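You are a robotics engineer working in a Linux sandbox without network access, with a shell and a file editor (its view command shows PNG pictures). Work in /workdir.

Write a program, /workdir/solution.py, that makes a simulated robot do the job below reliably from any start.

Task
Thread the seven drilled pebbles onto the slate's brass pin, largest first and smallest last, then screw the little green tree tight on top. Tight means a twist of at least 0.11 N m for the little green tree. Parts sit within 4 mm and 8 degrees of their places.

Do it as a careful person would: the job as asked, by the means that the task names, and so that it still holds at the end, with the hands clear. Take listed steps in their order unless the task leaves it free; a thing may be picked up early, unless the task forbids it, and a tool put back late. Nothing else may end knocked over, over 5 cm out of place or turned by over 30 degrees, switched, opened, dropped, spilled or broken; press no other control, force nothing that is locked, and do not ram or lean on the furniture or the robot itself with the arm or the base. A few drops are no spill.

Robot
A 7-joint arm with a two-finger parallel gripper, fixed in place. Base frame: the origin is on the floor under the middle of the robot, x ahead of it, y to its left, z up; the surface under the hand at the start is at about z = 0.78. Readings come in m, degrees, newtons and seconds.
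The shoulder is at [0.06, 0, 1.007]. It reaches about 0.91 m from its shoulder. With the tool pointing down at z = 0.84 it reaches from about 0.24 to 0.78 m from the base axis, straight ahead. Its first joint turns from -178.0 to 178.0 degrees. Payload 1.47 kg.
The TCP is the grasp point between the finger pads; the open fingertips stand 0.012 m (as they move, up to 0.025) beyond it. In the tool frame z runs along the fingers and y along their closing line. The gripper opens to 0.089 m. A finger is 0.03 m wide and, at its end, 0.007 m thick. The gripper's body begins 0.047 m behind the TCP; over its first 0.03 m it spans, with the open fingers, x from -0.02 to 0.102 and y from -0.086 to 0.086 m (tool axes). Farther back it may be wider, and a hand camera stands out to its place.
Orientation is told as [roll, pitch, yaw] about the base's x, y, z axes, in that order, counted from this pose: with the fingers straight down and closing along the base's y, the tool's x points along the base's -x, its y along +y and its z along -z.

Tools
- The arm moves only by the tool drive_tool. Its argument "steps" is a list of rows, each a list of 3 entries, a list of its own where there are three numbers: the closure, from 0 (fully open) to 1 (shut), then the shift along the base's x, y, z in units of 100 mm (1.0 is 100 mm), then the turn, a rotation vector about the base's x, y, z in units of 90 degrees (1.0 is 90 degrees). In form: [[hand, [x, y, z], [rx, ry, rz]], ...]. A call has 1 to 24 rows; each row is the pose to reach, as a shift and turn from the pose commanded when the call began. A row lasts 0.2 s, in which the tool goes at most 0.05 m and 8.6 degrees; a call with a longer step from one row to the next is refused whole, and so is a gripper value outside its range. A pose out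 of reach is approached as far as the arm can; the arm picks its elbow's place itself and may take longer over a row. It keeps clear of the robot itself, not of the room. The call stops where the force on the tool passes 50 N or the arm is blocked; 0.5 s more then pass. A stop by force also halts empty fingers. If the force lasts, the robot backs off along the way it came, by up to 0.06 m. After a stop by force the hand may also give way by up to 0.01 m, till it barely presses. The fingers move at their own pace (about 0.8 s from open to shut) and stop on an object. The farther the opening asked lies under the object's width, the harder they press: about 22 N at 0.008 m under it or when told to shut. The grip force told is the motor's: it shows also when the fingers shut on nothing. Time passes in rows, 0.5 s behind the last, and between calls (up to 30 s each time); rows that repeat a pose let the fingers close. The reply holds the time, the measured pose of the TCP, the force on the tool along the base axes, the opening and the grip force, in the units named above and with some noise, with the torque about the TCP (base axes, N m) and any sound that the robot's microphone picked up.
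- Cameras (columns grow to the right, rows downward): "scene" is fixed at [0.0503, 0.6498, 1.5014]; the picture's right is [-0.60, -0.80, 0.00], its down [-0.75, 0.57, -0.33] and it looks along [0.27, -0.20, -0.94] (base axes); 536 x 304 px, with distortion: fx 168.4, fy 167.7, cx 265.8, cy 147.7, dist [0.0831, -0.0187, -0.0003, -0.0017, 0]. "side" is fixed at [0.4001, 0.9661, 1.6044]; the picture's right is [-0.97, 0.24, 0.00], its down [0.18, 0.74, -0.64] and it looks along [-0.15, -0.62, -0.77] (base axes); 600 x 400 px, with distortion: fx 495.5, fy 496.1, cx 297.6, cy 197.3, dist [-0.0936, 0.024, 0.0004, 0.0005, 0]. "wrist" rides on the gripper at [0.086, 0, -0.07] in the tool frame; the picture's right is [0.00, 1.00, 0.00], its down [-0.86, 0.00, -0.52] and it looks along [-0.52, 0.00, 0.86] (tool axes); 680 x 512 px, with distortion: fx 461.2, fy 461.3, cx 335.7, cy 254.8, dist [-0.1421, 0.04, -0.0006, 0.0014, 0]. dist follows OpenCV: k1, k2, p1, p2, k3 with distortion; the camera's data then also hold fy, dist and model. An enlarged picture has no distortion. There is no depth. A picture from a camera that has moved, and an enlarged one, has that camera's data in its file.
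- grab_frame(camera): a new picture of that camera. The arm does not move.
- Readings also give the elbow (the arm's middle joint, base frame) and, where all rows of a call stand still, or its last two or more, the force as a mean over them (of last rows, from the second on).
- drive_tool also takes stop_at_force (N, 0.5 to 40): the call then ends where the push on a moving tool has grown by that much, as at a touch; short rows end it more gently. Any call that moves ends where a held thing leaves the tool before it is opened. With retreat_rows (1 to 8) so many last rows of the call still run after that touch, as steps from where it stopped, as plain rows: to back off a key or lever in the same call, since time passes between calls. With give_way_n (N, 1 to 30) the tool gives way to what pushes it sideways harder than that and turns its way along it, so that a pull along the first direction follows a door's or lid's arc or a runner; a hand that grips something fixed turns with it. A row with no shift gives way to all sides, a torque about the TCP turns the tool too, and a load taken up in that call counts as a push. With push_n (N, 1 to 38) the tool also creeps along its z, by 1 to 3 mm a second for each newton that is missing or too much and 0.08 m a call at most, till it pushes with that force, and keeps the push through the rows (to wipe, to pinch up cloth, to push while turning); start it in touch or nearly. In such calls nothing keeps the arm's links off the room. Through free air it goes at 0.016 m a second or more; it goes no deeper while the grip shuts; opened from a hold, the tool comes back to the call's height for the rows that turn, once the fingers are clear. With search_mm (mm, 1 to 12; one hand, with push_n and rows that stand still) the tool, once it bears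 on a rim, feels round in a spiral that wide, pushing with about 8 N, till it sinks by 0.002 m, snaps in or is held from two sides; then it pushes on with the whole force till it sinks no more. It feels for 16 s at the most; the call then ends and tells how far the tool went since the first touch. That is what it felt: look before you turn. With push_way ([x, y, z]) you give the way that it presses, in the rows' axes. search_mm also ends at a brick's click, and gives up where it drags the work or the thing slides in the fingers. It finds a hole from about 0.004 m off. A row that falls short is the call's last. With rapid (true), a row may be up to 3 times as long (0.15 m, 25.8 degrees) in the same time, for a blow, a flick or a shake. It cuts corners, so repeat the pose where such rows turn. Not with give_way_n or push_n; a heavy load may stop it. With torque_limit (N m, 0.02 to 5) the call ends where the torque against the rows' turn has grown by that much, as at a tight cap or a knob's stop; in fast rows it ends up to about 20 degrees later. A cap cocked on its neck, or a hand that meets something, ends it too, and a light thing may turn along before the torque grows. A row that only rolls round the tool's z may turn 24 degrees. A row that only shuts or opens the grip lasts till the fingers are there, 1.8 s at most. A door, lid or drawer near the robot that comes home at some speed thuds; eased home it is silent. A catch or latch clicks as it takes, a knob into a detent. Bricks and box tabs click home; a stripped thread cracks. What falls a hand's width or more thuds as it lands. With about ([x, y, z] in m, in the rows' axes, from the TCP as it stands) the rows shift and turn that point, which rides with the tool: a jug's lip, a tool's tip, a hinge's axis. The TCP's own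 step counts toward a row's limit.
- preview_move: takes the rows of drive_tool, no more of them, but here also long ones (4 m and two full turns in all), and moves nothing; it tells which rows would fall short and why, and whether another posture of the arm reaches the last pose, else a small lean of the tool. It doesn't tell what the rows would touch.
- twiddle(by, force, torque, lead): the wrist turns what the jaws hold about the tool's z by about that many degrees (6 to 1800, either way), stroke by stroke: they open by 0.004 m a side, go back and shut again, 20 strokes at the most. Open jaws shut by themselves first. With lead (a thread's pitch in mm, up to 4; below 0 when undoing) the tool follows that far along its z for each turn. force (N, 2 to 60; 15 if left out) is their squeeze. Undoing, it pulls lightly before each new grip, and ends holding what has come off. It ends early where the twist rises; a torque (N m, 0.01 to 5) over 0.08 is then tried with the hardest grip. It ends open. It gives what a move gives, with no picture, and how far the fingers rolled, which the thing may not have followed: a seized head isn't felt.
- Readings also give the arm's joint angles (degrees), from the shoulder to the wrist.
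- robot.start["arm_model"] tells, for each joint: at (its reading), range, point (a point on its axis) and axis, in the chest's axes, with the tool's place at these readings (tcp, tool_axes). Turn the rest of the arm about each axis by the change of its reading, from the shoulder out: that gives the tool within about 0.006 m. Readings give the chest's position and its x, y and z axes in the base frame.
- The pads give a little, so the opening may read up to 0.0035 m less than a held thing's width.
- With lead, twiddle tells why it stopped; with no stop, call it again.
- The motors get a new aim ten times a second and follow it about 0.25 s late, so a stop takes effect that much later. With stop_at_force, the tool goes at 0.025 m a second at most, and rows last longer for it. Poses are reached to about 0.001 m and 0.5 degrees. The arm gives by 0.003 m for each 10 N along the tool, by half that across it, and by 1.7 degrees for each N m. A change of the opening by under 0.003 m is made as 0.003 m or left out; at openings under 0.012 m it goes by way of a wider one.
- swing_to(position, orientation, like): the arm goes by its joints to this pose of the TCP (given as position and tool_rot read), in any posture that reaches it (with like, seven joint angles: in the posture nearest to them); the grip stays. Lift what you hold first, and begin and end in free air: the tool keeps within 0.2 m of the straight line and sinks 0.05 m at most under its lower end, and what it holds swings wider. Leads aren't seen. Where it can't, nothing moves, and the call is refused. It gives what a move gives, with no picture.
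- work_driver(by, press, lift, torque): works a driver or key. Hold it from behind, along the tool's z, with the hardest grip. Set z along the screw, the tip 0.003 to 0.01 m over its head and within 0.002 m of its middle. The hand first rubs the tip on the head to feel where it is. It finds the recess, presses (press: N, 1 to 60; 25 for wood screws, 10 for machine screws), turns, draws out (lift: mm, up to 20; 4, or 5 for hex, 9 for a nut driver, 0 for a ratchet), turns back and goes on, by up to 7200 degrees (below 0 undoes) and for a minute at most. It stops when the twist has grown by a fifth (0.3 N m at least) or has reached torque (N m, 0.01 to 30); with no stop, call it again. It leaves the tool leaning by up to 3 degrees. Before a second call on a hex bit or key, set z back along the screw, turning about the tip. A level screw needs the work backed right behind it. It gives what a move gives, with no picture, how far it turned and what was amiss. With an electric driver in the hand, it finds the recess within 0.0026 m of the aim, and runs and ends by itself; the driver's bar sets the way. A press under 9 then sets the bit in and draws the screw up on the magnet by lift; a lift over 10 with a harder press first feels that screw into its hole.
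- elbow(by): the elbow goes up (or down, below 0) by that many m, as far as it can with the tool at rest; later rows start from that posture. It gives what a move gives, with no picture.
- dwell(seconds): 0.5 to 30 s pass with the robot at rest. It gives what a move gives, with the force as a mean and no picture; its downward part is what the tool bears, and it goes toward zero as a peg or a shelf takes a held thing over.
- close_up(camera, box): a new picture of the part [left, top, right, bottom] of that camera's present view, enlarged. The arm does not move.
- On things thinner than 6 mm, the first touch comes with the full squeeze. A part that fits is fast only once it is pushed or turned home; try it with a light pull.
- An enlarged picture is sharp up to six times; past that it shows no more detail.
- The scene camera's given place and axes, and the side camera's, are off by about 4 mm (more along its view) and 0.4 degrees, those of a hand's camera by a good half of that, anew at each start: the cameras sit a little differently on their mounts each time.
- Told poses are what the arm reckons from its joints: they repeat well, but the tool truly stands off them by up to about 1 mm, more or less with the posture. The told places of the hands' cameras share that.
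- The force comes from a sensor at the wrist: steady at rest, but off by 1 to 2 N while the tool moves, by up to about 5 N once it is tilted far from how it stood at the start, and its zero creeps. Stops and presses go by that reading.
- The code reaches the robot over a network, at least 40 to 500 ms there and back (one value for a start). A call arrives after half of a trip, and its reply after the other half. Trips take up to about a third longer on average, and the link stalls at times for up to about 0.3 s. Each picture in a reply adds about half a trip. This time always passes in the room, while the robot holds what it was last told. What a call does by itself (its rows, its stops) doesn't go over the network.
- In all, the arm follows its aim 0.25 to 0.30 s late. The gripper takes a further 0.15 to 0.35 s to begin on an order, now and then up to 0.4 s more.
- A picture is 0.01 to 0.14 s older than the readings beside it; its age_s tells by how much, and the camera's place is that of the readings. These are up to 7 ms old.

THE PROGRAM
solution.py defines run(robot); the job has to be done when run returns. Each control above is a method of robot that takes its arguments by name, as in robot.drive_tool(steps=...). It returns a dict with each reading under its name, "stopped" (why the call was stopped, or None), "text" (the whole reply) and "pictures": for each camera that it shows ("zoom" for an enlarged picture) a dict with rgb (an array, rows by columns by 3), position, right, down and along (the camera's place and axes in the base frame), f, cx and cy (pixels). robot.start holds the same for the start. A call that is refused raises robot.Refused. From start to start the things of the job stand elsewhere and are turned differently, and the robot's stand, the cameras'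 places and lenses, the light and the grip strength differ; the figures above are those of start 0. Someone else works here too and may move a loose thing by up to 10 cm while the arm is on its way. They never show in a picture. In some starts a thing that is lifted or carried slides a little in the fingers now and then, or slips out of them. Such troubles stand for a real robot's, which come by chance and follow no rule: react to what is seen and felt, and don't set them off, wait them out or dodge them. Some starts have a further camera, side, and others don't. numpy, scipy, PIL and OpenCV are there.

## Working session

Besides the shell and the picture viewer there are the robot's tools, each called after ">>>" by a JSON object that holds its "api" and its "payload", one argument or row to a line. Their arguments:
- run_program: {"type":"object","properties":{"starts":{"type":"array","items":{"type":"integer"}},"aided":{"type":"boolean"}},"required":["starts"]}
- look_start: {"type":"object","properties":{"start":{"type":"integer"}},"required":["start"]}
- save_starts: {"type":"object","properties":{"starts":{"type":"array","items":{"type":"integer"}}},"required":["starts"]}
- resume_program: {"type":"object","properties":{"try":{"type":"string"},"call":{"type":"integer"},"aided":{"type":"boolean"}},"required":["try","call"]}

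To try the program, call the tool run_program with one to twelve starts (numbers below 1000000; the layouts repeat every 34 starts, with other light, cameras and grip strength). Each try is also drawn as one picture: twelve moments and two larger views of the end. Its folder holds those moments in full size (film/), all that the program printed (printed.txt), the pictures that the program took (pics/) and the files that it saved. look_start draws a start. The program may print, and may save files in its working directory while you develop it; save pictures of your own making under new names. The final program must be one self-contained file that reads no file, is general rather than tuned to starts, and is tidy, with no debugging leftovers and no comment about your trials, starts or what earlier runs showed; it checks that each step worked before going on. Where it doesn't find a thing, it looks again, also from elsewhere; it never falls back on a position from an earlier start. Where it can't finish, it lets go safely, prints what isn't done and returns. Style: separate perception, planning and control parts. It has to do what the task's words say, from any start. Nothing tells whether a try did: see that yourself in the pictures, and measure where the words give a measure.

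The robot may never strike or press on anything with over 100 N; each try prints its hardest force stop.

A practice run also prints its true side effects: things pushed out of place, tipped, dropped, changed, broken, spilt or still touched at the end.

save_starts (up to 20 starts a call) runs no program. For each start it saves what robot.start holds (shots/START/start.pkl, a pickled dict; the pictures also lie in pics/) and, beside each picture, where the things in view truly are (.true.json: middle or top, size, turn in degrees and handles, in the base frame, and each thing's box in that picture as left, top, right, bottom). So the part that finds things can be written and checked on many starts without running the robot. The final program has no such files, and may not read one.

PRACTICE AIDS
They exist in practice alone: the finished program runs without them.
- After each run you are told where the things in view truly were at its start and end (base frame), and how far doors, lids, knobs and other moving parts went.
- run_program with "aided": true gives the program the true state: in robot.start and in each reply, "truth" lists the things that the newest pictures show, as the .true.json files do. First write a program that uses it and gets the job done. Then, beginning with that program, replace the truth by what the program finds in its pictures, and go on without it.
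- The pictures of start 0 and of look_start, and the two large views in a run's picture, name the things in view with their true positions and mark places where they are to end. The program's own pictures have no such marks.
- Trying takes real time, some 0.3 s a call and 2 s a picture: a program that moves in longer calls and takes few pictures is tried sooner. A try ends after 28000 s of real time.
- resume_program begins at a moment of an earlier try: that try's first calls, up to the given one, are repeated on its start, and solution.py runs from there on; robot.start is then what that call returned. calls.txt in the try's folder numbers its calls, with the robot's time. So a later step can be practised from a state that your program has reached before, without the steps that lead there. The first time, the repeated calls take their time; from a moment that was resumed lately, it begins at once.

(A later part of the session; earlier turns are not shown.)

```bash
cd /workdir && ls && wc -l src/*.py && cat dev/build.sh && grep -n "def " src/d_planning.py
```

```text
__pycache__
dev
pics
runs
shots
solution.py
src
src_022
src_027
src_029
src_031
src_033
src_push
start0
   57 src/a_facts.py
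  129 src/b_geometry.py
  593 src/c_perception.py
  319 src/d_planning.py
  168 src/e_control.py
  522 src/f_job.py
   13 src/head.py
 1801 total
#!/bin/bash
cd /workdir
if [ "$1" = final ]; then cat src/head.py src/[a-z]_*.py | grep -v -E '^\s*dbg(_[a-z]+)?\(' > solution.py
else cat src/head.py dev/quiet.py src/[a-z]_*.py > solution.py; fi
python3 -m py_compile solution.py && wc -l solution.py
17:    def axes(self):
20:    def at(self, z):
23:    def shifted(self, shift):
27:def pose_with(offset, point, az, lean):
41:    def opening(self):
44:    def resembles(self, other):
48:    def following(self, before, after):
55:def hand_spheres(opening):
67:def lowest(tcp, axes, spheres):
71:def overlaps(columns, others, shift=(0, 0)):
77:def pebble_grasp(pebble, az, lean):
89:def pebble_grasps(pebble):
98:def tree_grasp(tree, az, lean, fits_pin):
107:def tree_grasps(tree):
120:    def __init__(self, kinematics, scene):
125:    def travel_height(self, pose):
129:    def crowding(self, pose, opening, columns):
143:    def reach_down(self, pose, joints):
159:    def cheapest(self, options, joints):
171:    def ways_out(self, thing):
179:    def with_way_out(self, grasp, shifts, columns):
186:    def grasp(self, thing, joints):
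203:    def bench_spots(self):
208:    def edge_risk(self, spot):
213:    def room_round(self, spot):
218:    def drag_strokes(self, stray):
220:        def awkwardness(az):
227:    def drag(self, strays, joints):
245:    def over_pin(self, offset, lean, z, opening, joints):
256:    def sighting(self, pose, mount, past):
262:    def set_down(self, grasp, joints):
276:    def strokes(self, z):
293:    def route(self, start, goal, spheres, floor, stray, depth=3):
315:    def hub(self, point):
```

```bash
cd /workdir && cat src/d_planning.py
```

```text
# ---------------------------------------------------------------- planning

THREAD_LEAN = 49.0      # the camera looks down the held pebble's hole; the pin passes between it and the palm
JAW_ROOM = 0.016        # the jaws come down that much wider than the thing
HEADROOM = 0.028        # the hand travels that high over the tallest of the job's things


@dataclass
class Pose:
    tcp: np.ndarray
    az: float
    lean: float

    @property
    def axes(self):
        return tool_axes(self.az, self.lean)

    def at(self, z):
        return Pose(at_height(self.tcp, z), self.az, self.lean)

    def shifted(self, shift):
        return Pose(self.tcp + shift, self.az, self.lean)


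def pose_with(offset, point, az, lean):
    """The pose that brings a point of the hand (offset, in the tool frame) to point."""
    return Pose(point - tool_axes(az, lean) @ offset, az, lean)


@dataclass
class Grasp:
    pose: Pose
    width: float
    fits_pin: bool          # False where the thing can only be taken to a handier place
    joints: np.ndarray = None   # the posture at travelling height
    way_out: np.ndarray = None  # the level shift before the lift, for a thing that lies under a fixture

    @property
    def opening(self):
        return min(FULL_OPENING, self.width + JAW_ROOM)

    def resembles(self, other):
        return (self.pose.lean == other.pose.lean and abs(wrap(self.pose.az - other.pose.az)) < 25
                and level_distance(self.pose.tcp, other.pose.tcp) < 0.02)

    def following(self, before, after):
        """This grasp, made for a thing seen as before, on the same thing seen as after."""
        turn = after.yaw - before.yaw
        tcp = after.place + Rotation.from_euler("z", turn, degrees=True).apply(self.pose.tcp - before.place)
        return replace(self, pose=Pose(tcp, self.pose.az + turn, self.pose.lean))


def hand_spheres(opening):
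    """Spheres (x, y, z, radius in the tool frame) that cover the hand."""
    half, tip = opening / 2, fingertip(opening)
    one_side = [(x, half + 0.004, tip - back, 0.005) for x in (-0.011, 0, 0.011) for back in (0.004, 0.016, 0.028)]
    one_side += [(0, half + 0.010, tip - 0.038, 0.015), (0, half + 0.028, -0.05, 0.018),
                 (0, half / 2 + 0.042, -0.077, 0.022), (0.004, 0.02, -0.072, 0.028),
                 (-0.044, 0.012, -0.094, 0.016), (-0.044, 0.012, -0.112, 0.016)]
    middle = [(0, 0, -0.11, 0.04), (0, 0, -0.15, 0.042), (0, 0, -0.195, 0.046), (0, 0, -0.245, 0.056),
              (0.055, 0, -0.10, 0.016), (0.094, 0, -0.083, 0.025)]
    return np.array(middle + [(x, side * y, z, r) for x, y, z, r in one_side for side in (1, -1)])


def lowest(tcp, axes, spheres):
    return float((tcp[2] + spheres[:, :3] @ axes[2] - spheres[:, 3]).min())


def overlaps(columns, others, shift=(0, 0)):
    """Whether any of the columns, shifted on the level, meets one of the others."""
    return any(level_distance((x + shift[0], y + shift[1]), other) < radius + other[3]
               for (x, y, _, radius), other in product(columns, others))


def pebble_grasp(pebble, az, lean):
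    """The pads' lower corners just clear the floor, and the pads hold the pebble's girth at its middle."""
    width = pebble.kind.extent(az + 90 - pebble.yaw)
    slope, girth = np.radians(max(abs(lean), 0.1)), pebble.kind.height / 2 - 0.001
    behind = girth * np.tan(slope)
    ahead = min(girth / np.tan(slope), 0.03 / np.cos(slope) - behind)
    side = 1 if lean >= 0 else -1
    corner = at_height(pebble.place, BENCH_Z + 0.0015) - side * (ahead - behind) / 2 * heading(az)
    pose = pose_with(np.array([-0.015 * side, 0, fingertip(width) - 0.0005]), corner, az, lean)
    return Grasp(pose, width, lean == THREAD_LEAN)


def pebble_grasps(pebble):
    """Ways to take a pebble, each with a cost."""
    for lean, cost in ((THREAD_LEAN, 0), (25, 5), (0, 5), (-20, 5.5)):
        for turn in (0, 180) + ((90, 270) if pebble.kind.length < 0.08 else ()):
            for skew in (0,) if turn % 180 else (0, -8, 8):
                grasp = pebble_grasp(pebble, pebble.yaw + turn + skew, lean)
                yield cost + 1.5 * bool(turn % 180) + 0.6 * bool(skew), grasp


def tree_grasp(tree, az, lean, fits_pin):
    """The fingertips just clear the floor; for the pin, the nut's free end lies at the pads' edge."""
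    x, slope = -0.0085 if fits_pin else 0.0, np.radians(lean)
    deepest = 0.015 * abs(np.sin(slope)) + fingertip(2 * NUT_RADIUS) * np.cos(slope)
    under_tcp = BENCH_Z + 0.0008 + deepest - tree.nut[2]
    nut = np.array([x, 0, (x * np.sin(slope) + under_tcp) / np.cos(slope)])
    return Grasp(pose_with(nut, tree.nut, az, lean), 2 * NUT_RADIUS, fits_pin)


def tree_grasps(tree):
    """Ways to take the tree by its nut, each with a cost; only with the crown ahead can it be turned upright."""
    for lean, cost in ((-10, 0), (-20, 0.7), (0, 1.0)):
        yield cost, tree_grasp(tree, tree.yaw, lean, True)
    for turn, skew, lean in product((0, 180), (0, -20, 20, -33, 33), (-30, -15, 10, 30)):
        if abs(skew) < 30 or lean != (30 if turn else -30):         # else a finger would lean on the crown
            grasp = tree_grasp(tree, tree.yaw + turn + skew, lean, False)
            yield 5 + abs(skew) / 40 + abs(lean) / 60, replace(grasp, width=grasp.width + 0.002 * bool(skew))


class Planner:
    """Chooses grasps, postures and ways for the scene as it is known."""

    def __init__(self, kinematics, scene):
        self.kinematics, self.scene = kinematics, scene
        self.tried = []             # grasps already tried on the thing at hand
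        self.drags = 0              # how often that thing has been drawn clear

    def travel_height(self, pose):
        """Height of the TCP at which the hand, so turned, passes over all of the job's things."""
        return self.scene.top() + HEADROOM - lowest(np.zeros(3), pose.axes, hand_spheres(0.03))

    def crowding(self, pose, opening, columns):
        """Cost of the hand's nearness to things and clutter when it comes down to pose; infinite if it hits."""
        spheres = hand_spheres(opening)
        centres, radii = pose.tcp + spheres[:, :3] @ pose.axes.T, spheres[:, 3]
        gap = 1.0
        for x, y, top, radius in columns:
            aside = np.maximum(0, np.hypot(centres[:, 0] - x, centres[:, 1] - y) - radius)
            gap = min(gap, (np.hypot(aside, np.maximum(0, centres[:, 2] - top)) - radii).min())
        low = centres[:, 2] - radii < BENCH_Z + 0.145
        room = (self.scene.ground.room_at(centres) - radii)[low].min(initial=1.0)
        if gap < 0:
            return np.inf
        return 3 * max(0, 1 - gap / 0.012) ** 2 + 4 * max(0, 1 - room / 0.065) ** 2

    def reach_down(self, pose, joints):
        """(cost, posture at travelling height) of the best way to go straight down to pose and up again."""
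        best = (np.inf, None)
        heights = np.linspace(pose.tcp[2], max(pose.tcp[2], self.travel_height(pose)), 4)[1:]
        for posture in self.kinematics.postures(pose.tcp, pose.az, pose.lean)[:3]:
            strain = self.kinematics.strain(posture)
            for z in heights:
                posture = self.kinematics.solve(at_height(pose.tcp, z), pose.axes, posture)
                if posture is None:
                    break
                strain = max(strain, self.kinematics.strain(posture))
            else:
                cost = strain + np.abs(posture - joints).sum() / 600
                best = min(best, (cost, posture), key=lambda option: option[0])
        return best

    def cheapest(self, options, joints):
        """Of (cost, pose, result) options, the result that costs least with the arm's strain, and its posture."""
        best = (np.inf, None, None)
        for cost, pose, result in sorted(options, key=lambda option: option[0]):
            if cost >= best[0]:
                break
            strain, posture = self.reach_down(pose, joints)
            if cost + strain < best[0]:
                best = (cost + strain, result, posture)
        dbg('   cheapest %.2f' % best[0])
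        return best[1:]

    def ways_out(self, thing):
        """Level shifts that take a thing out from under the fixtures, past all other things."""
        scene, own = self.scene, thing.columns()
        others = scene.cairn_columns() + scene.loose_columns(but=thing.name)
        shifts = [reach * heading(az) for reach, az in product((0.02, 0.035, 0.05, 0.07), range(0, 360, 30))]
        return [shift for shift in shifts if not overlaps(own, scene.ground.fixtures, shift)
                and not any(overlaps(own, others, share * shift) for share in (0.5, 1))]

    def with_way_out(self, grasp, shifts, columns):
        """The grasp with the best of these shifts before its lift, and that shift's cost."""
        options = [(self.crowding(grasp.pose.shifted(shift), grasp.opening, columns) + 20 * np.linalg.norm(shift),
                    shift) for shift in shifts]
        cost, shift = min(options, key=lambda option: option[0], default=(np.inf, None))
        return replace(grasp, fits_pin=False, way_out=shift), cost

    def grasp(self, thing, joints):
        """The best way to take a loose thing; None if it has to be drawn clear first."""
        failures = sum(level_distance(grasp.pose.tcp, thing.place) < 0.035 for grasp in self.tried)
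        if failures >= (3 if thing.sure else 1):
            return None
        columns = self.scene.obstacles(but=thing.name)
        shifts = self.ways_out(thing) if overlaps(thing.columns(), self.scene.ground.fixtures) else None
        options = []
        for cost, grasp in tree_grasps(thing) if thing.name == TREE else pebble_grasps(thing):
            cost += self.crowding(grasp.pose, grasp.opening, columns) + 2.5 * sum(map(grasp.resembles, self.tried))
            if shifts is not None and cost < np.inf:
                grasp, detour = self.with_way_out(grasp, shifts, columns)
                cost += detour
            options.append((cost, grasp.pose, grasp))
        grasp, posture = self.cheapest(options, joints)
        return grasp and replace(grasp, joints=posture)

    def bench_spots(self):
        """Places that are surely on the bench: where things have lain, and halfway between those."""
        places = self.scene.bench_places
        return [(a + b) / 2 for i, a in enumerate(places) for b in places[:i + 1]]

    def edge_risk(self, spot):
        """How far a spot falls short of lying well within the part of the bench where things have lain."""
        outline = cv2.convexHull(np.float32([place[:2] for place in self.scene.bench_places]))
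        return max(0, 0.05 - cv2.pointPolygonTest(outline, (float(spot[0]), float(spot[1])), True))

    def room_round(self, spot):
        """Level distance from a spot to the nearest thing."""
        gaps = [level_distance(spot, column) - column[3] for column in self.scene.obstacles()]
        return min(*gaps, self.scene.ground.room_at(spot))

    def drag_strokes(self, stray):
        """Strokes that draw a stray toward free bench, the best first; after a drag in vain another comes first."""
        def awkwardness(az):
            landing = stray.place + stray.stroke * heading(az)
            rolling = 0 if stray.edge is None else np.cos(np.radians(az - stray.edge)) ** 2
            return self.edge_risk(landing) + 2 * max(0, 0.06 - self.room_round(landing)) + 0.15 * rolling

        return [stray.stroke * heading(az) for az in sorted(range(0, 360, 30), key=awkwardness)[self.drags % 3:5]]

    def drag(self, strays, joints):
        """Pose, posture over it and stroke for the shut fingertips, on the first of strays within reach; or None."""
        columns = self.scene.obstacles()
        for stray in strays:
            for stroke in self.drag_strokes(stray):
                options = []
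                for az, lean in product(range(0, 360, 15), (0, 25, 45, 60)):
                    corner = np.array([-0.015 if lean else 0, 0, fingertip(0)])
                    start = pose_with(corner, at_height(stray.place, SLATE_TOP + 0.005), az, lean)
                    poses = [start.shifted(share * stroke) for share in (0, 0.5, 1)]
                    farthest = max(poses, key=lambda pose: level_distance(pose.tcp, self.kinematics.shoulder))
                    cost = max(self.crowding(pose, 0, columns) for pose in poses) + lean / 60
                    options.append((cost, farthest, start))
                pose, posture = self.cheapest(options, joints)
                if pose is not None:
                    return pose, posture, stroke
        return None

    def over_pin(self, offset, lean, z, opening, joints):
        """Pose and posture for lowering the hand's point offset down the pin to height z.

        The hand stays turned aside from the arm, whose wrist would otherwise stand straight.
        """
        pin, columns, options = self.scene.pin, self.scene.loose_columns() + self.scene.ground.fixtures, []
        for side, aside in product((1, -1), (35, 50, 65, 85, 105)):
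            pose = pose_with(offset, at_height(pin, z), self.kinematics.radial(pin) + side * aside, lean)
            options.append((self.crowding(pose, opening, columns) + max(0, aside - 65) / 40, pose, pose))
        return self.cheapest(options, joints)

    def sighting(self, pose, mount, past):
        """Pose, shifted so that the camera sees the pin's tip right behind the point past (tool frame)."""
        eye, ray = pose.tcp + pose.axes @ mount, pose.axes @ (past - mount)
        seen = eye + ray * (self.scene.pin[2] - eye[2]) / ray[2]
        return pose.shifted(self.scene.pin - seen)

    def set_down(self, grasp, joints):
        """Pose and posture that put the held thing on a free place, from which it is easily taken again."""
        columns = self.scene.obstacles()
        options = []
        for spot in self.bench_spots():
            room = self.room_round(spot)
            awkward = ((level_distance(spot, self.kinematics.shoulder) - 0.52) / 0.12) ** 2 + 40 * self.edge_risk(spot)
            for aside in (-40, 40) if room > 0.05 else ():
                pose = Pose(at_height(spot, grasp.pose.tcp[2]), self.kinematics.radial(spot) + aside, grasp.pose.lean)
                again = Pose(at_height(spot, BENCH_Z + 0.027), pose.az, THREAD_LEAN)
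                cost = sum(self.crowding(each, grasp.opening, columns) for each in (pose, again))
                options.append((cost + awkward + 30 * max(0, 0.1 - room), pose, pose))
        return self.cheapest(options, joints)

    def strokes(self, z):
        """First pose, posture over it and angle of the strokes that turn the crown, at height z; or None."""
        middle = at_height(self.scene.pin, z)
        radial = self.kinematics.radial(middle)
        best = (np.inf, None)
        for lean, sweep in product((0, 12, 24, 36, 48), (96, 64)):
            for posture in self.kinematics.postures(middle, radial, lean)[:1]:
                ends = [self.kinematics.solve(middle, tool_axes(radial + side * sweep / 2, lean), posture)
                        for side in (1, -1)]
                pose = Pose(middle, radial + sweep / 2, lean)
                over = pose.at(self.travel_height(pose))
                ends.append(None if ends[0] is None else self.kinematics.solve(over.tcp, over.axes, ends[0]))
                if all(end is not None for end in ends):
                    cost = max(map(self.kinematics.strain, ends)) + lean / 24 + 200 / sweep
                    best = min(best, (cost, (pose, ends[2], sweep)), key=lambda option: option[0])
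        return best[1]

    def route(self, start, goal, spheres, floor, stray, depth=3):
        """Postures to swing through, so that the hand stays over floor and within stray of the straight way."""
        poses = [self.kinematics.forward(start + share * (goal - start))[:2] for share in np.linspace(0, 1, 11)]
        places = np.array([tcp for tcp, _ in poses])
        lows = [lowest(tcp, axes, spheres) for tcp, axes in poses]
        off_line = np.linalg.norm(places - np.linspace(places[0], places[-1], 11), axis=1).max()
        clear = min(lows) > min(floor, lows[0] - 0.003, lows[-1] - 0.003)
        sinks = min(places[0, 2], places[-1, 2]) - places[:, 2].min()
        if clear and off_line < stray and sinks < 0.035:
            return [goal]
        if depth == 0:
            return [goal] if clear else None
        halfway, axes = (places[0] + places[-1]) / 2, poses[5][1]
        for rise in (0.02, 0.08):
            point = halfway + max(0, floor + rise - lowest(halfway, axes, spheres)) * UP
            middle = self.kinematics.solve(point, axes, (start + goal) / 2)
            first = middle is not None and self.route(start, middle, spheres, floor, stray, depth - 1)
            second = first and self.route(middle, goal, spheres, floor, stray, depth - 1)
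            if second:
                return first + second
        return None

    def hub(self, point):
        """A high, easy posture on this point's side of the robot."""
        radial = np.clip(self.kinematics.radial(point), -150, azimuth(MAST) - 40)
        tcp = at_height(self.kinematics.shoulder, 1.08) + 0.48 * heading(radial)
        return self.kinematics.postures(tcp, radial, 15)[0]
```

```bash
cd /workdir && cat src/head.py src/a_facts.py src/b_geometry.py && cat dev/t_plan.py
```

```text
"""Threads seven drilled pebbles onto the slate's pin and screws the little tree on top.

Perception finds the things in the wrist camera's pictures, planning chooses grasps and ways, and control moves the
arm. The job, at the end, ties them together: it checks each step and repeats one that failed from a fresh look.
"""
from dataclasses import dataclass, replace
from itertools import product

import cv2
import numpy as np
from scipy import ndimage
from scipy.optimize import least_squares
from scipy.spatial.transform import Rotation

# ---------------------------------------------------------------- the things of the job

BENCH_Z = 0.78
SLATE_TOP = BENCH_Z + 0.0235
SLATE_RADIUS = 0.072
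PIN_TOP = BENCH_Z + 0.1545
PIN_RADIUS = 0.003
HOLE_RADIUS = 0.00375
NUT_RADIUS, NUT_LENGTH = 0.0127, 0.015
CROWN_RADIUS, CROWN_AT = 0.022, 0.0515     # the crown's middle lies that far from the nut's
TREE_LENGTH = 0.070
NUT_ENTRY = 0.0065          # the nut slides that far onto the pin before its thread takes
TREE = "tree"
TREE_SLOPE = 10.0           # a lying tree rests on its nut and its wider crown

# The wire coiler on the same bench, as columns (along its mandrel, toward its back, height, radius) counted from the
# middle of its plate: the crank with its handle, which hangs out over the bench, then the mandrel and the spool.
COILER = ([(along, -0.041, 0.143, 0.017) for along in (0.085, 0.097, 0.11, 0.122)]
          + [(along, -0.041, 0.10, 0.02) for along in (-0.07, -0.035, 0, 0.035, 0.065)] + [(0, 0.03, 0.09, 0.04)])


def oval_radius(length, width, angle):
    """The radius of a pebble's outline, a slightly squared ellipse, at an angle (degrees) from its long axis."""
    a = np.radians(angle)
    return (np.abs(2 * np.cos(a) / length) ** 2.3 + np.abs(2 * np.sin(a) / width) ** 2.3) ** (-1 / 2.3)


@dataclass(frozen=True)
class Kind:
    """One of the pebbles; tint is (log red/green, log blue/green)."""
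    name: str
    length: float
    width: float
    height: float
    tint: tuple

    def radius(self, angle):
        """Distance from the hole to the outline, at an angle (degrees) from the long axis."""
        return oval_radius(self.length, self.width, angle)

    def extent(self, angle):
        """Width between two jaws that close along that angle from the long axis."""
        around = np.arange(0, 360, 3.0)
        return float(2 * (self.radius(around) * np.cos(np.radians(around - angle))).max())


KINDS = (                   # largest first
    Kind("grey", 0.085, 0.0564, 0.019, (0.05, -0.03)),
    Kind("red", 0.076, 0.0515, 0.018, (0.76, -0.33)),
    Kind("white", 0.066, 0.0465, 0.018, (0.06, -0.07)),
    Kind("green", 0.057, 0.0415, 0.017, (-0.30, -0.32)),
    Kind("black", 0.050, 0.0369, 0.017, (0.05, -0.01)),
    Kind("yellow", 0.042, 0.0319, 0.016, (0.22, -0.60)),
    Kind("blue", 0.035, 0.0273, 0.016, (-0.10, 0.30)),
)

# ---------------------------------------------------------------- geometry

UP = np.array([0.0, 0.0, 1.0])
TOOL_DOWN = np.diag([-1.0, 1.0, -1.0])
FULL_OPENING = 0.0887
MAST = np.array([-0.167, 0.163])        # where the robot's camera mast stands, counted from the shoulder


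def heading(degrees):
    """Level unit vector that points to this azimuth."""
    a = np.radians(degrees)
    return np.array([np.cos(a), np.sin(a), 0.0])


def azimuth(vector):
    return float(np.degrees(np.arctan2(vector[1], vector[0])))


def wrap(degrees, period=360.0):
    return (degrees + period / 2) % period - period / 2


def at_height(point, z):
    return np.array([point[0], point[1], z])


def level_distance(a, b):
    return float(np.hypot(a[0] - b[0], a[1] - b[1]))


def tool_axes(az, lean):
    """Tool axes with the camera's side to azimuth az and the fingers leaning that way.

    The jaws' closing line stays level at every lean.
    """
    t = np.radians(lean)
    z = heading(az) * np.sin(t) - UP * np.cos(t)
    x = heading(az) * np.cos(t) + UP * np.sin(t)
    return np.stack([x, np.cross(z, x), z], axis=1)


def attitude_of(axes):
    """Azimuth and lean of tool axes, as tool_axes takes them."""
    az = azimuth([-axes[1, 1], axes[0, 1]])
    return az, float(np.degrees(np.arctan2(axes[:, 2] @ heading(az), -axes[2, 2])))


def axes_of(tool_rot):
    return Rotation.from_euler("xyz", tool_rot, degrees=True).as_matrix() @ TOOL_DOWN


def tool_rot_of(axes):
    return Rotation.from_matrix(axes @ TOOL_DOWN).as_euler("xyz", degrees=True)


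def fingertip(opening):
    """How far the fingertips stand beyond the TCP; the fingers swing on 55 mm links."""
    return np.sqrt(0.055 ** 2 - (opening / 2 - 0.009) ** 2) - 0.0299


class Kinematics:
    """The arm's joints as the robot tells them, in the base frame."""

    def __init__(self, start):
        model = start["arm_model"]
        chest, turn = np.array(start["chest position"]), np.array(start["chest axes"])
        self.at = np.array(model["at"])
        self.low, self.high = np.array(model["range"]).T
        self.points = chest + np.array(model["point"]) @ turn
        self.axes = np.array(model["axis"]) @ turn
        self.axes /= np.linalg.norm(self.axes, axis=1, keepdims=True)
        self.tcp = chest + np.array(model["tcp"]) @ turn
        self.tool = axes_of(start["tool_rot"])
        self.shoulder = self.points[0]

    def radial(self, point):
        """Azimuth of a point as seen from the shoulder."""
        return azimuth(point - self.shoulder)

    def forward(self, joints):
        """TCP, tool axes, and each joint's point and axis."""
        turns = Rotation.from_rotvec(self.axes * np.radians(joints - self.at)[:, None]).as_matrix()
        turn, shift = np.eye(3), np.zeros(3)
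        points, axes = np.empty((7, 3)), np.empty((7, 3))
        for i in range(7):
            points[i], axes[i] = turn @ self.points[i] + shift, turn @ self.axes[i]
            turn = turn @ turns[i]
            shift = points[i] - turn @ self.points[i]
        return turn @ self.tcp + shift, turn @ self.tool, points, axes

    def solve(self, tcp, axes, seed, margin=8.0):
        """Joint angles near seed for this pose, or None."""
        joints = np.array(seed, float)
        weight = np.array([1, 1, 0.35, 1, 1, 1, 1])
        for _ in range(40):
            place, tool, points, lines = self.forward(joints)
            miss = np.r_[tcp - place, 0.2 * Rotation.from_matrix(axes @ tool.T).as_rotvec()]
            if np.linalg.norm(miss) < 3e-4:
                return joints
            jacobian = np.vstack([np.cross(lines, place - points).T, 0.2 * lines.T]) * weight
            step = weight * (jacobian.T @ np.linalg.solve(jacobian @ jacobian.T + 1e-4 * np.eye(6), miss))
            step *= min(1.0, 0.4 / np.abs(step).max())
            joints = np.clip(joints + np.degrees(step), self.low + margin, self.high - margin)
        return None

    def postures(self, tcp, az, lean):
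        """Elbow-up postures for this pose, the least strained first."""
        axes = tool_axes(az, lean)
        wrist = self.radial(tcp - 0.25 * axes[:, 2])
        aside = wrap(az - wrist)
        found = []
        for roll, bend in ((0, 50), (0, -30), (70, 50), (-70, 50), (70, -50), (-70, -50)):
            joints = self.solve(tcp, axes, [wrist, 10, 0, 115, roll, bend, np.clip(-aside - roll, -160, 160)])
            if joints is not None and all(np.abs(joints - other).max() > 25 for other in found):
                found.append(joints)
        return sorted((joints for joints in found if self.mast_gap(joints) > 0.105), key=self.strain)

    def mast_gap(self, joints):
        """Level distance from the forearm to the mast; 0 where the arm would have had to turn past it."""
        elbow, wrist = self.forward(joints)[2][[3, 5], :2] - self.shoulder[:2]
        if joints[0] > azimuth(MAST):
            return 0.0
        return float(np.linalg.norm(np.linspace(elbow, wrist, 12) - MAST, axis=1).min())

    def strain(self, joints):
        """Grows toward the joints' ends and the mast, with a swung-out elbow and with a stretched arm."""
        room = np.minimum(joints - self.low, self.high - joints)
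        return float((np.maximum(0, 35 - room) ** 2).sum() / 500 + (joints[2] / 60) ** 2 + (joints[4] / 120) ** 2
                     + (max(0, 55 - joints[3]) / 20) ** 2 + (max(0, 0.135 - self.mast_gap(joints)) / 0.015) ** 2)
exec(open('/workdir/dev/t_layers.py').read().split("if __name__")[0])
import time
SV=surveys(); H=pickle.load(open('/workdir/dev/handles.pkl','rb'))
def scene_of(i):
    s=start(i); T=truth(i); K=Kinematics(s); S=Scene(K.shoulder); S.pin=at_height(T['slate cairn base']['c'],PIN_TOP)
    for k in KINDS:
        t=T[k.name+' drilled pebble']; S.keep(Pebble(k,at_height(t['c'],BENCH_Z+k.height-0.001),t['yaw'],1))
    t=T['little green tree']; y=t['yaw']+180; S.keep(Tree(at_height(t['c']-0.027*heading(y),BENCH_Z+NUT_RADIUS+0.001),y,1))
    S.bench_places=[t.place for t in S.loose.values()]
    for r in SV[i][1]: S.ground.add(view_of(r))
    S.ground.mark_clutter(S.cairn_columns()+S.loose_columns())
    return s,K,S
def handle_gap(pose,opening,h):
    sp=hand_spheres(opening); c=pose.tcp+sp[:,:3]@pose.axes.T
    pts=h+np.linspace(-0.03,0.014,8)[:,None]*heading(-45)
    d=c[:,None]-pts[None]; d[...,2]=np.maximum(d[...,2],0)
    return (np.linalg.norm(d,axis=2)-sp[:,3:]-0.012).min()
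if __name__=='__main__':
  for i in sorted(SV):
   for fix in (1,):
    s,K,S=scene_of(i); P=Planner(K,S); q=np.array(s['joint angles']); out=[]
    if not fix: S.ground.fixtures=[]
    for name,kind in [(k.name,k) for k in KINDS]+[(TREE,None)]:
        g=P.grasp(S.loose[name],q); th=S.loose.pop(name)
        if g is None:
            d=P.drag([Stray(np.array(c[:3])) for c in th.columns()],q); out.append(name+':NONE drag %s'%(d and (d[0].az,d[0].lean,d[2]),)); continue
        gap=handle_gap(g.pose,g.opening,H[i])
        if gap<0.02 or not g.fits_pin: out.append('%s:%d/%d%s gap %.0f'%(name,wrap(g.pose.az-K.radial(g.pose.tcp)),g.pose.lean,'' if g.fits_pin else ' FETCH',gap*1000))
        p,q=P.over_pin(np.array([-0.015,0,0.02]),49 if kind else g.pose.lean+80,S.level() if kind else PIN_TOP,g.opening,g.joints)
        gap=handle_gap(p,g.opening,H[i])
        if gap<0.02: out.append('pin %s gap %.0f'%(name,gap*1000))
        if kind: S.stacked.append(kind)
    print(i,'fix' if fix else 'old',*out,sep=' | ',flush=True)
```

```bash
cd /workdir && cat src/e_control.py && sed -n 1,270p src/f_job.py
```

```text
# ---------------------------------------------------------------- control

class Trouble(Exception):
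    """A step didn't work; the job goes on from a fresh look."""


class Arm:
    """Moves the hand, and keeps the pose last commanded, from which drive_tool counts its rows."""

    def __init__(self, robot):
        self.robot = robot
        self.reading = robot.start
        self.closure = 0.0
        self.held = None            # the grasp, while there is a thing between the jaws
        self.tcp, self.axes = self.measured()

    def measured(self):
        return np.array(self.reading["position"]), axes_of(self.reading["tool_rot"])

    def point(self, offset):
        """Where a point of the hand (tool frame) is."""
        tcp, axes = self.measured()
        return tcp + axes @ offset

    def offset(self, point):
        """A point in the tool frame."""
        tcp, axes = self.measured()
        return axes.T @ (point - tcp)

    @property
    def pose(self):
        return Pose(self.tcp, *attitude_of(self.axes))

    @property
    def joints(self):
        return np.array(self.reading["joint angles"])

    @property
    def opening(self):
        return self.reading["opening"]

    @property
    def force(self):
        return np.array(self.reading.get("mean force", self.reading["wrist_force"]))

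    def check_hold(self):
        if self.held and self.opening < self.held.width - 0.012:
            self.held = None
            raise Trouble("it slipped out of the fingers")

    def drive(self, poses, **options):
        """Drives through (tcp, axes) poses; False if the robot stopped on the way."""
        for first in range(0, len(poses), 24):
            part = poses[first:first + 24]
            rows = [[self.closure, ((tcp - self.tcp) * 10).tolist(),
                     (Rotation.from_matrix(axes @ self.axes.T).as_rotvec(degrees=True) / 90).tolist()]
                    for tcp, axes in part]
            self.reading = self.robot.drive_tool(steps=rows, **options)
            dbg_move('drive', self.reading, options)
            short = bool(self.reading["stopped"]) or "out of reach" in self.reading["text"]
            self.tcp, self.axes = self.stopping_place([(self.tcp, self.axes)] + part) if short else part[-1]
            self.check_hold()
            if short:
                return False
        return True

    def stopping_place(self, poses):
        """The commanded pose after a stop: on the rows' line, as far along as the hand got."""
        tcp, axes = self.measured()
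        between = [(a + share * (b - a), Rotation.from_matrix(p + share * (q - p)).as_matrix())
                   for (a, p), (b, q) in zip(poses, poses[1:]) for share in np.linspace(0, 1, 21)]
        misses = [np.linalg.norm(a - tcp) + 0.05 * np.linalg.norm(p - axes) for a, p in between]
        return between[np.argmin(misses)] if min(misses) < 0.004 else (tcp, axes)

    def move(self, goal, step=0.04, turn=7.5, rest=1, **options):
        """Goes straight to a pose, or to a place of the TCP; False if the robot stopped on the way."""
        tcp, axes = (goal.tcp, goal.axes) if isinstance(goal, Pose) else (goal, self.axes)
        rotation = Rotation.from_matrix(axes @ self.axes.T).as_rotvec()
        rows = int(np.ceil(max(1, np.linalg.norm(tcp - self.tcp) / step, np.degrees(np.linalg.norm(rotation)) / turn)))
        poses = [(self.tcp + share * (tcp - self.tcp), Rotation.from_rotvec(share * rotation).as_matrix() @ self.axes)
                 for share in np.arange(1, rows + 1) / rows]
        return self.drive(poses + poses[-1:] * rest, **options)

    def go(self, goal, **options):
        """Like move, where a stop on the way is a trouble."""
        if not self.move(goal, **options):
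            raise Trouble("the hand was stopped on its way")

    def bring(self, offset, point, **options):
        """Shifts the hand so that a point of it (tool frame) comes to point."""
        self.go(point - self.axes @ offset, **options)

    def wipe(self, stroke, force):
        """Shifts the hand by stroke while it presses down with this force."""
        self.move(self.tcp + stroke, step=0.003, push_n=force, push_way=[0, 0, -1])
        self.tcp = self.measured()[0]

    def set_jaws(self, opening):
        """Sets the opening that the next rows ask for."""
        self.closure = float(np.clip(1 - opening / FULL_OPENING, 0, 1))

    def jaws(self, opening):
        self.set_jaws(opening)
        self.drive([(self.tcp, self.axes)] * 3)

    def feel(self):
        """The force at rest."""
        self.drive([(self.tcp, self.axes)] * 4)
        return self.force

    def twist(self, count):
        """The torque about the vertical at rest, as the mean of the last reading and further ones."""
        readings = [self.reading["moment"][2]]
        while len(readings) < count:
            self.drive([(self.tcp, self.axes)])
            readings.append(self.reading["moment"][2])
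        return float(np.mean(readings))

    def swing(self, tcp, axes, joints):
        self.reading = self.robot.swing_to(position=tcp.tolist(), orientation=tool_rot_of(axes).tolist(),
                                           like=joints.tolist())
        dbg_move('swing', self.reading, np.round(joints))
        self.tcp, self.axes = self.measured() if self.reading["stopped"] else (tcp, axes)
        self.check_hold()
        if self.reading["stopped"]:
            raise Trouble("the arm was stopped in a swing")


class Camera:
    """The wrist camera, with the correction of its mount."""

    def __init__(self, robot, arm):
        self.robot, self.arm = robot, arm
        self.lens = robot.start["pictures"]["wrist"]
        self.correction = (np.zeros(3), np.zeros(3))
        self.mount_axes = arm.measured()[1].T @ View(self.lens).axes
        self.told_mounts = [arm.offset(self.lens["position"])]

    @property
    def mount(self):
        """The camera's told place in the tool frame; the arm creeps between a reading and a picture, hence the mean."""
        return np.mean(self.told_mounts, axis=0)

    def view(self, reply, name):
        picture, axes = reply["pictures"][name], self.arm.measured()[1]
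        self.told_mounts.append(self.arm.offset(picture["position"]))
        view = View(picture, *self.correction)
        view.hand = (picture["position"] - axes @ self.mount, axes)
        view.hide_hand(self.arm.opening)
        dbg_view(view, dict(self.arm.reading, truth=reply.get('truth')), (view.hand[0] - self.arm.tcp) * 1000)
        return view

    def whole(self):
        return self.view(self.robot.grab_frame(camera="wrist"), "wrist")

    def close_up(self, point, radius):
        """An enlarged view of what lies within radius of point."""
        right, down, along = (self.arm.measured()[1] @ self.mount_axes).T
        told = dict(self.lens, position=self.arm.point(self.mount), right=right, down=down, along=along)
        guess = View(told, *self.correction)
        rows, columns = self.lens["rgb"].shape[:2]
        high = np.clip(guess.focal[0] * radius / ((point - guess.position) @ along), rows / 12, rows / 2)
        half = np.array([high * columns / rows, high])
        middle = np.clip(np.nan_to_num(guess.project(point)), half, np.array([columns, rows]) - half)
        box = [int(edge) for edge in (*(middle - half), *(middle + half))]
        return self.view(self.robot.close_up(camera="wrist", box=box), "zoom")


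# ---------------------------------------------------------------- the job

LOOK_DOWN = 31.2        # at this lean the wrist camera looks straight down
ROUND_CROWN = 2 * CROWN_RADIUS + 0.012      # the jaws' opening between strokes
MOST_TURN = 2500        # degrees; the thread is shorter
TIGHT = 0.17            # N m, with a margin over what is asked


class GiveUp(Exception):
    """The job can't be finished."""


class Job:
    """The steps of the job, each with its checks."""

    def __init__(self, robot):
        self.robot = robot
        self.kinematics = Kinematics(robot.start)
        self.arm = Arm(robot)
        self.camera = Camera(robot, self.arm)
        self.scene = Scene(self.kinematics.shoulder)
        self.planner = Planner(self.kinematics, self.scene)
        self.tight = False

    def do(self):
        self.persist(self.survey)
        self.persist(self.calibrate)
        for kind in KINDS:
            self.persist(self.thread, kind)
        self.persist(self.fit_tree)

    def persist(self, step, *arguments):
        """Repeats a step till it works, each time from a free hand and a known slate."""
        self.planner.tried, self.planner.drags = [], 0
        for _ in range(24):
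            try:
                dbg('==', step.__name__, *[a.name for a in arguments])
                self.free_hand()
                if self.scene.pin_lost:
                    self.find_slate()
                return step(*arguments)
            except (Trouble, self.robot.Refused) as trouble:
                dbg('!! trouble:', trouble)
                reason = trouble
        raise GiveUp(reason)

    # -------- getting about

    def rise(self):
        """Straight up to travelling height."""
        goal = at_height(self.arm.tcp, self.planner.travel_height(self.arm.pose))
        if self.arm.tcp[2] < goal[2] - 0.003 and not self.arm.move(goal, step=0.03):
            posture = self.kinematics.solve(goal, self.arm.axes, self.arm.joints, margin=2.0)
            risen = posture is not None and self.swing(posture)
            if not risen and self.arm.tcp[2] < goal[2] - HEADROOM + 0.008:
                raise Trouble("the hand can't rise")

    def travel(self, pose, posture):
        """Over all things to a pose in free air, by way of easy postures if need be."""
        self.rise()
        if not self.arm.held and self.arm.closure > 0:
            self.arm.jaws(FULL_OPENING)
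        exact = self.kinematics.solve(pose.tcp, pose.axes, posture)
        posture = posture if exact is None else exact
        for hubs in ([], [self.arm.tcp], [pose.tcp], [self.arm.tcp, pose.tcp]):
            if all(self.swing_through(self.planner.hub(point)) for point in hubs) and self.swing_through(posture, pose):
                return
        raise Trouble("the arm found no way")

    def swing_through(self, posture, pose=None):
        way = self.planner.route(self.arm.joints, posture, hand_spheres(self.arm.opening),
                                 self.scene.top() + 0.018, 0.04 if self.arm.held else 0.12)
        dbg('!! no route' if way is None else '   route %d' % len(way))
        return way is not None and all(self.swing(joints, pose if joints is way[-1] else None) for joints in way)

    def swing(self, joints, pose=None, halvings=4):
        """To a posture, in shorter swings where the robot refuses a long one; False if it refuses those too."""
        try:
            self.arm.swing(*((pose.tcp, pose.axes) if pose else self.kinematics.forward(joints)[:2]), joints)
            return True
        except self.robot.Refused:
            dbg('!! refused', halvings)
            return (halvings > 0 and self.swing((self.arm.joints + joints) / 2, None, halvings - 1)
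                    and self.swing(joints, pose, halvings - 1))

    def aim_camera(self, place, aside=0.0, lean=LOOK_DOWN):
        """Brings the camera to a place, the hand turned aside from the arm; False if that can't be done."""
        pose = pose_with(self.camera.mount, place, self.kinematics.radial(place) + aside, lean)
        postures = self.kinematics.postures(pose.tcp, pose.az, pose.lean)
        if not postures:
            return False
        try:
            self.travel(pose, postures[0])
        except Trouble:
            return False
        return True

    def look_down_on(self, point, height):
        """Brings the camera over a point, as nearly as reach and fixtures allow; False if that can't be done."""
        inward = -heading(self.kinematics.radial(point))
        screened = overlaps([(*point, 0.025)], self.scene.ground.fixtures)
        shifts = (0.06, 0.12, 0) if screened else (0, 0.06, -0.06, 0.12)
        return any(self.aim_camera(at_height(point, height) + shift * inward, aside)
                   for aside, shift in product((0, 70), shifts))

    # -------- looking

    def overviews(self, focus):
        """Views from above, in a fan round the robot; each next pair lies nearest to the azimuth focus()."""
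        columns = [focus() + 30 * k for k in range(-5, 7)]
        for _ in range(7):
            column = min(columns, key=lambda az: abs(wrap(az - focus())))
            columns.remove(column)
            out = level_distance(self.arm.tcp, self.kinematics.shoulder) > 0.56
            for radius in (0.72, 0.48) if out else (0.48, 0.72):
                if self.aim_camera(at_height(self.kinematics.shoulder, 1.2) + radius * heading(column)):
                    yield self.camera.whole()

    def survey(self):
        """Finds the slate, the pebbles and the tree, and maps the clutter round them."""
        scene, start, slate = self.scene, self.kinematics.radial(self.arm.tcp), (0.0, None)

        def sure():
            return [thing for thing in scene.loose.values() if thing.sure]

        def focus():
            return self.kinematics.radial(np.mean([thing.place for thing in sure()], axis=0)) if sure() else start

        for count, view in enumerate(self.overviews(focus), 1):
            scene.ground.add(view)
            scene.note(view, view.position, 0.38)
            slate = max([slate] + find_slates(view, view.position, 0.38), key=lambda found: found[0])
            found, least = (sure(), 1.1) if count < 8 else (scene.loose, 0.8)
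            if len(found) == len(scene.wanted()) and slate[0] > least and count % 2 == 0 and count >= 4:
                break
        if slate[1] is None:
            raise GiveUp("the slate is nowhere to be seen")
        scene.pin = slate[1]
        dbg('   slate', slate)
        scene.bench_places = [thing.place for thing in sure()] + [at_height(scene.pin, BENCH_Z)]
        scene.ground.mark_clutter(scene.cairn_columns() + [column for thing in sure() for column in thing.columns()])

    def calibrate(self):
        """Measures how the camera sits on the hand, and the pin's place, from looks at the pin's tip."""
        scene, sightings = self.scene, []
        for aside, lean, height, offset in ((0, LOOK_DOWN, 0.25, 0.06), (45, 20, 0.16, 0), (45, 49, 0.17, 0.04),
                                            (45, 49, 0.17, -0.04), (-45, 49, 0.17, 0), (-45, 20, 0.19, -0.05)):
            place = scene.pin + height * UP + offset * heading(self.kinematics.radial(scene.pin) + aside + 90)
            if self.aim_camera(place, aside, lean):
                self.arm.feel()
                view = self.sight_pin(0.012 if sightings else 0.02)
                sightings.append((view, scene.pin))
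        if len(sightings) < 4:
            raise Trouble("the pin can't be seen from enough sides")
        *self.camera.correction, scene.pin = fit_mount(sightings)
        dbg('   pin', scene.pin)

    def sight_pin(self, half=0.006):
        """Updates the pin's place from a close look, which it returns."""
        view = self.camera.close_up(self.scene.pin, half + 0.006)
        tip = find_pin(view, self.scene.pin, half)
        self.scene.pin_lost = tip is None
        if tip is None:
            raise Trouble("the pin isn't where it was")
        dbg('   pin moved', (tip - self.scene.pin) * 1000)
        self.scene.pin = tip
        return view

    def views_round(self, point):
        """Views from above: first over point, then in a fan."""
        if self.aim_camera(at_height(point, 1.2)):
            yield self.camera.whole()
        yield from self.overviews(lambda: self.kinematics.radial(point))

    def find_slate(self):
        """Looks for the slate again, first where it stood."""
        height = self.scene.pin[2]
        for view in self.views_round(self.scene.pin):
            for _, place in sorted(find_slates(view, view.position, 0.3), key=lambda found: -found[0]):
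                self.scene.pin = at_height(place, height)
                try:
                    if self.look_down_on(place, height + 0.24):
                        return self.sight_pin(0.028)
                except Trouble:
                    continue
        raise GiveUp("the slate is nowhere to be seen")

    def leads(self, name):
        """Places where a thing may be: first where it lay, then what the views round there suggest."""
        scene = self.scene
        if name in scene.loose:
            yield scene.loose[name].place
        for view in self.views_round(scene.last_seen.get(name, scene.pin)):
            yield from (thing.place for thing in scene.note(view, view.position, 0.38) if thing.name == name)
            yield from (stray.place for stray in scene.strays(view, view.position, 0.3, name))

    def locate(self, name):
        """A thing as a look straight down on it shows it: lying ready to be taken, or as a stray."""
        scene, looked = self.scene, []
        for place in self.leads(name):
            if all(level_distance(place, other) > 0.03 for other in looked) and self.look_down_on(place, 1.1):
                looked.append(place)
                scene.loose.pop(name, None)
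                view = self.camera.close_up(place, 0.13)
                scene.note(view, place, 0.13)
                if name in scene.loose:
                    return scene.loose[name]
                strays = scene.strays(view, place, 0.1, name)
                if strays:
                    return strays[0]
        raise GiveUp(f"the {name} one is nowhere to be seen")

    # -------- taking and putting down

    def take(self, name):
        """Grips a loose thing so that it can go onto the pin, and gives it as it lay."""
        thing = self.locate(name)
        grasp = None if isinstance(thing, Stray) else self.planner.grasp(thing, self.arm.joints)
        if grasp is None:
            self.scene.loose.pop(name, None)
            self.scene.last_seen[name] = thing.place
            parts = [thing] if isinstance(thing, Stray) else [Stray(np.array(part[:3])) for part in thing.columns()]
            self.draw_clear(parts)
            raise Trouble("it lies awkwardly")
        dbg('   grasp', grasp.pose.tcp, 'aside %.0f lean %.0f width %.4f' % (wrap(grasp.pose.az - self.kinematics.radial(grasp.pose.tcp)), grasp.pose.lean, grasp.width), np.round(grasp.joints), 'way out', grasp.way_out)
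        self.planner.tried.append(grasp)
        thing = self.grip(thing, grasp)
        if not grasp.fits_pin:
            raise Trouble("it has to be taken anew at a handier place")
        return thing

    def draw_clear(self, parts):
        """Lays the shut fingertips on one of a thing's parts and draws it aside, so that it topples or slides free."""
        arm = self.arm
        plan = self.planner.drag(parts, arm.joints)
        self.planner.drags += 1
        dbg('!! drag', parts[0], plan)
        if plan is None:
            raise Trouble("there is no way to get at it")
        pose, posture, stroke = plan
        self.travel(pose.at(self.planner.travel_height(pose)), posture)
        arm.jaws(0.0)
        if arm.move(pose.tcp + 0.065 * UP, step=0.005, stop_at_force=3):
            arm.move(pose.tcp - 0.018 * UP, step=0.002, stop_at_force=2)
        if arm.tcp[2] > pose.tcp[2] + 0.035:
            self.push_over(stroke / np.linalg.norm(stroke))
        else:
            arm.wipe(stroke, 3)
        self.rise()

    def push_over(self, way):
        """From the top of a thing that stands on end, goes down beside it and gently pushes it over."""
        top = self.arm.tcp
        for back, rise in ((0, 0.008), (0.045, 0.008), (0.045, -0.014), (-0.02, -0.014)):
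            self.arm.go(top - back * way + rise * UP, step=0.004, stop_at_force=3)

    def grip(self, thing, grasp):
        """Goes down to a thing and shuts the jaws on it; gives it as last seen, for the pin from close by."""
        arm = self.arm
        self.travel(grasp.pose.at(self.planner.travel_height(grasp.pose)), grasp.joints)
        arm.jaws(grasp.opening)
        arm.go(grasp.pose.tcp + 0.06 * UP, step=0.006, stop_at_force=4)
        if grasp.fits_pin:
            seen = thing.found_again(self.camera.close_up(thing.place, 0.075))
            dbg_thing(thing.name, seen)
            if seen is None or level_distance(seen.place, thing.place) > 0.012 or abs(seen.yaw - thing.yaw) > 20:
                raise Trouble("it isn't where it was")
            thing, grasp = seen, grasp.following(thing, seen)
```

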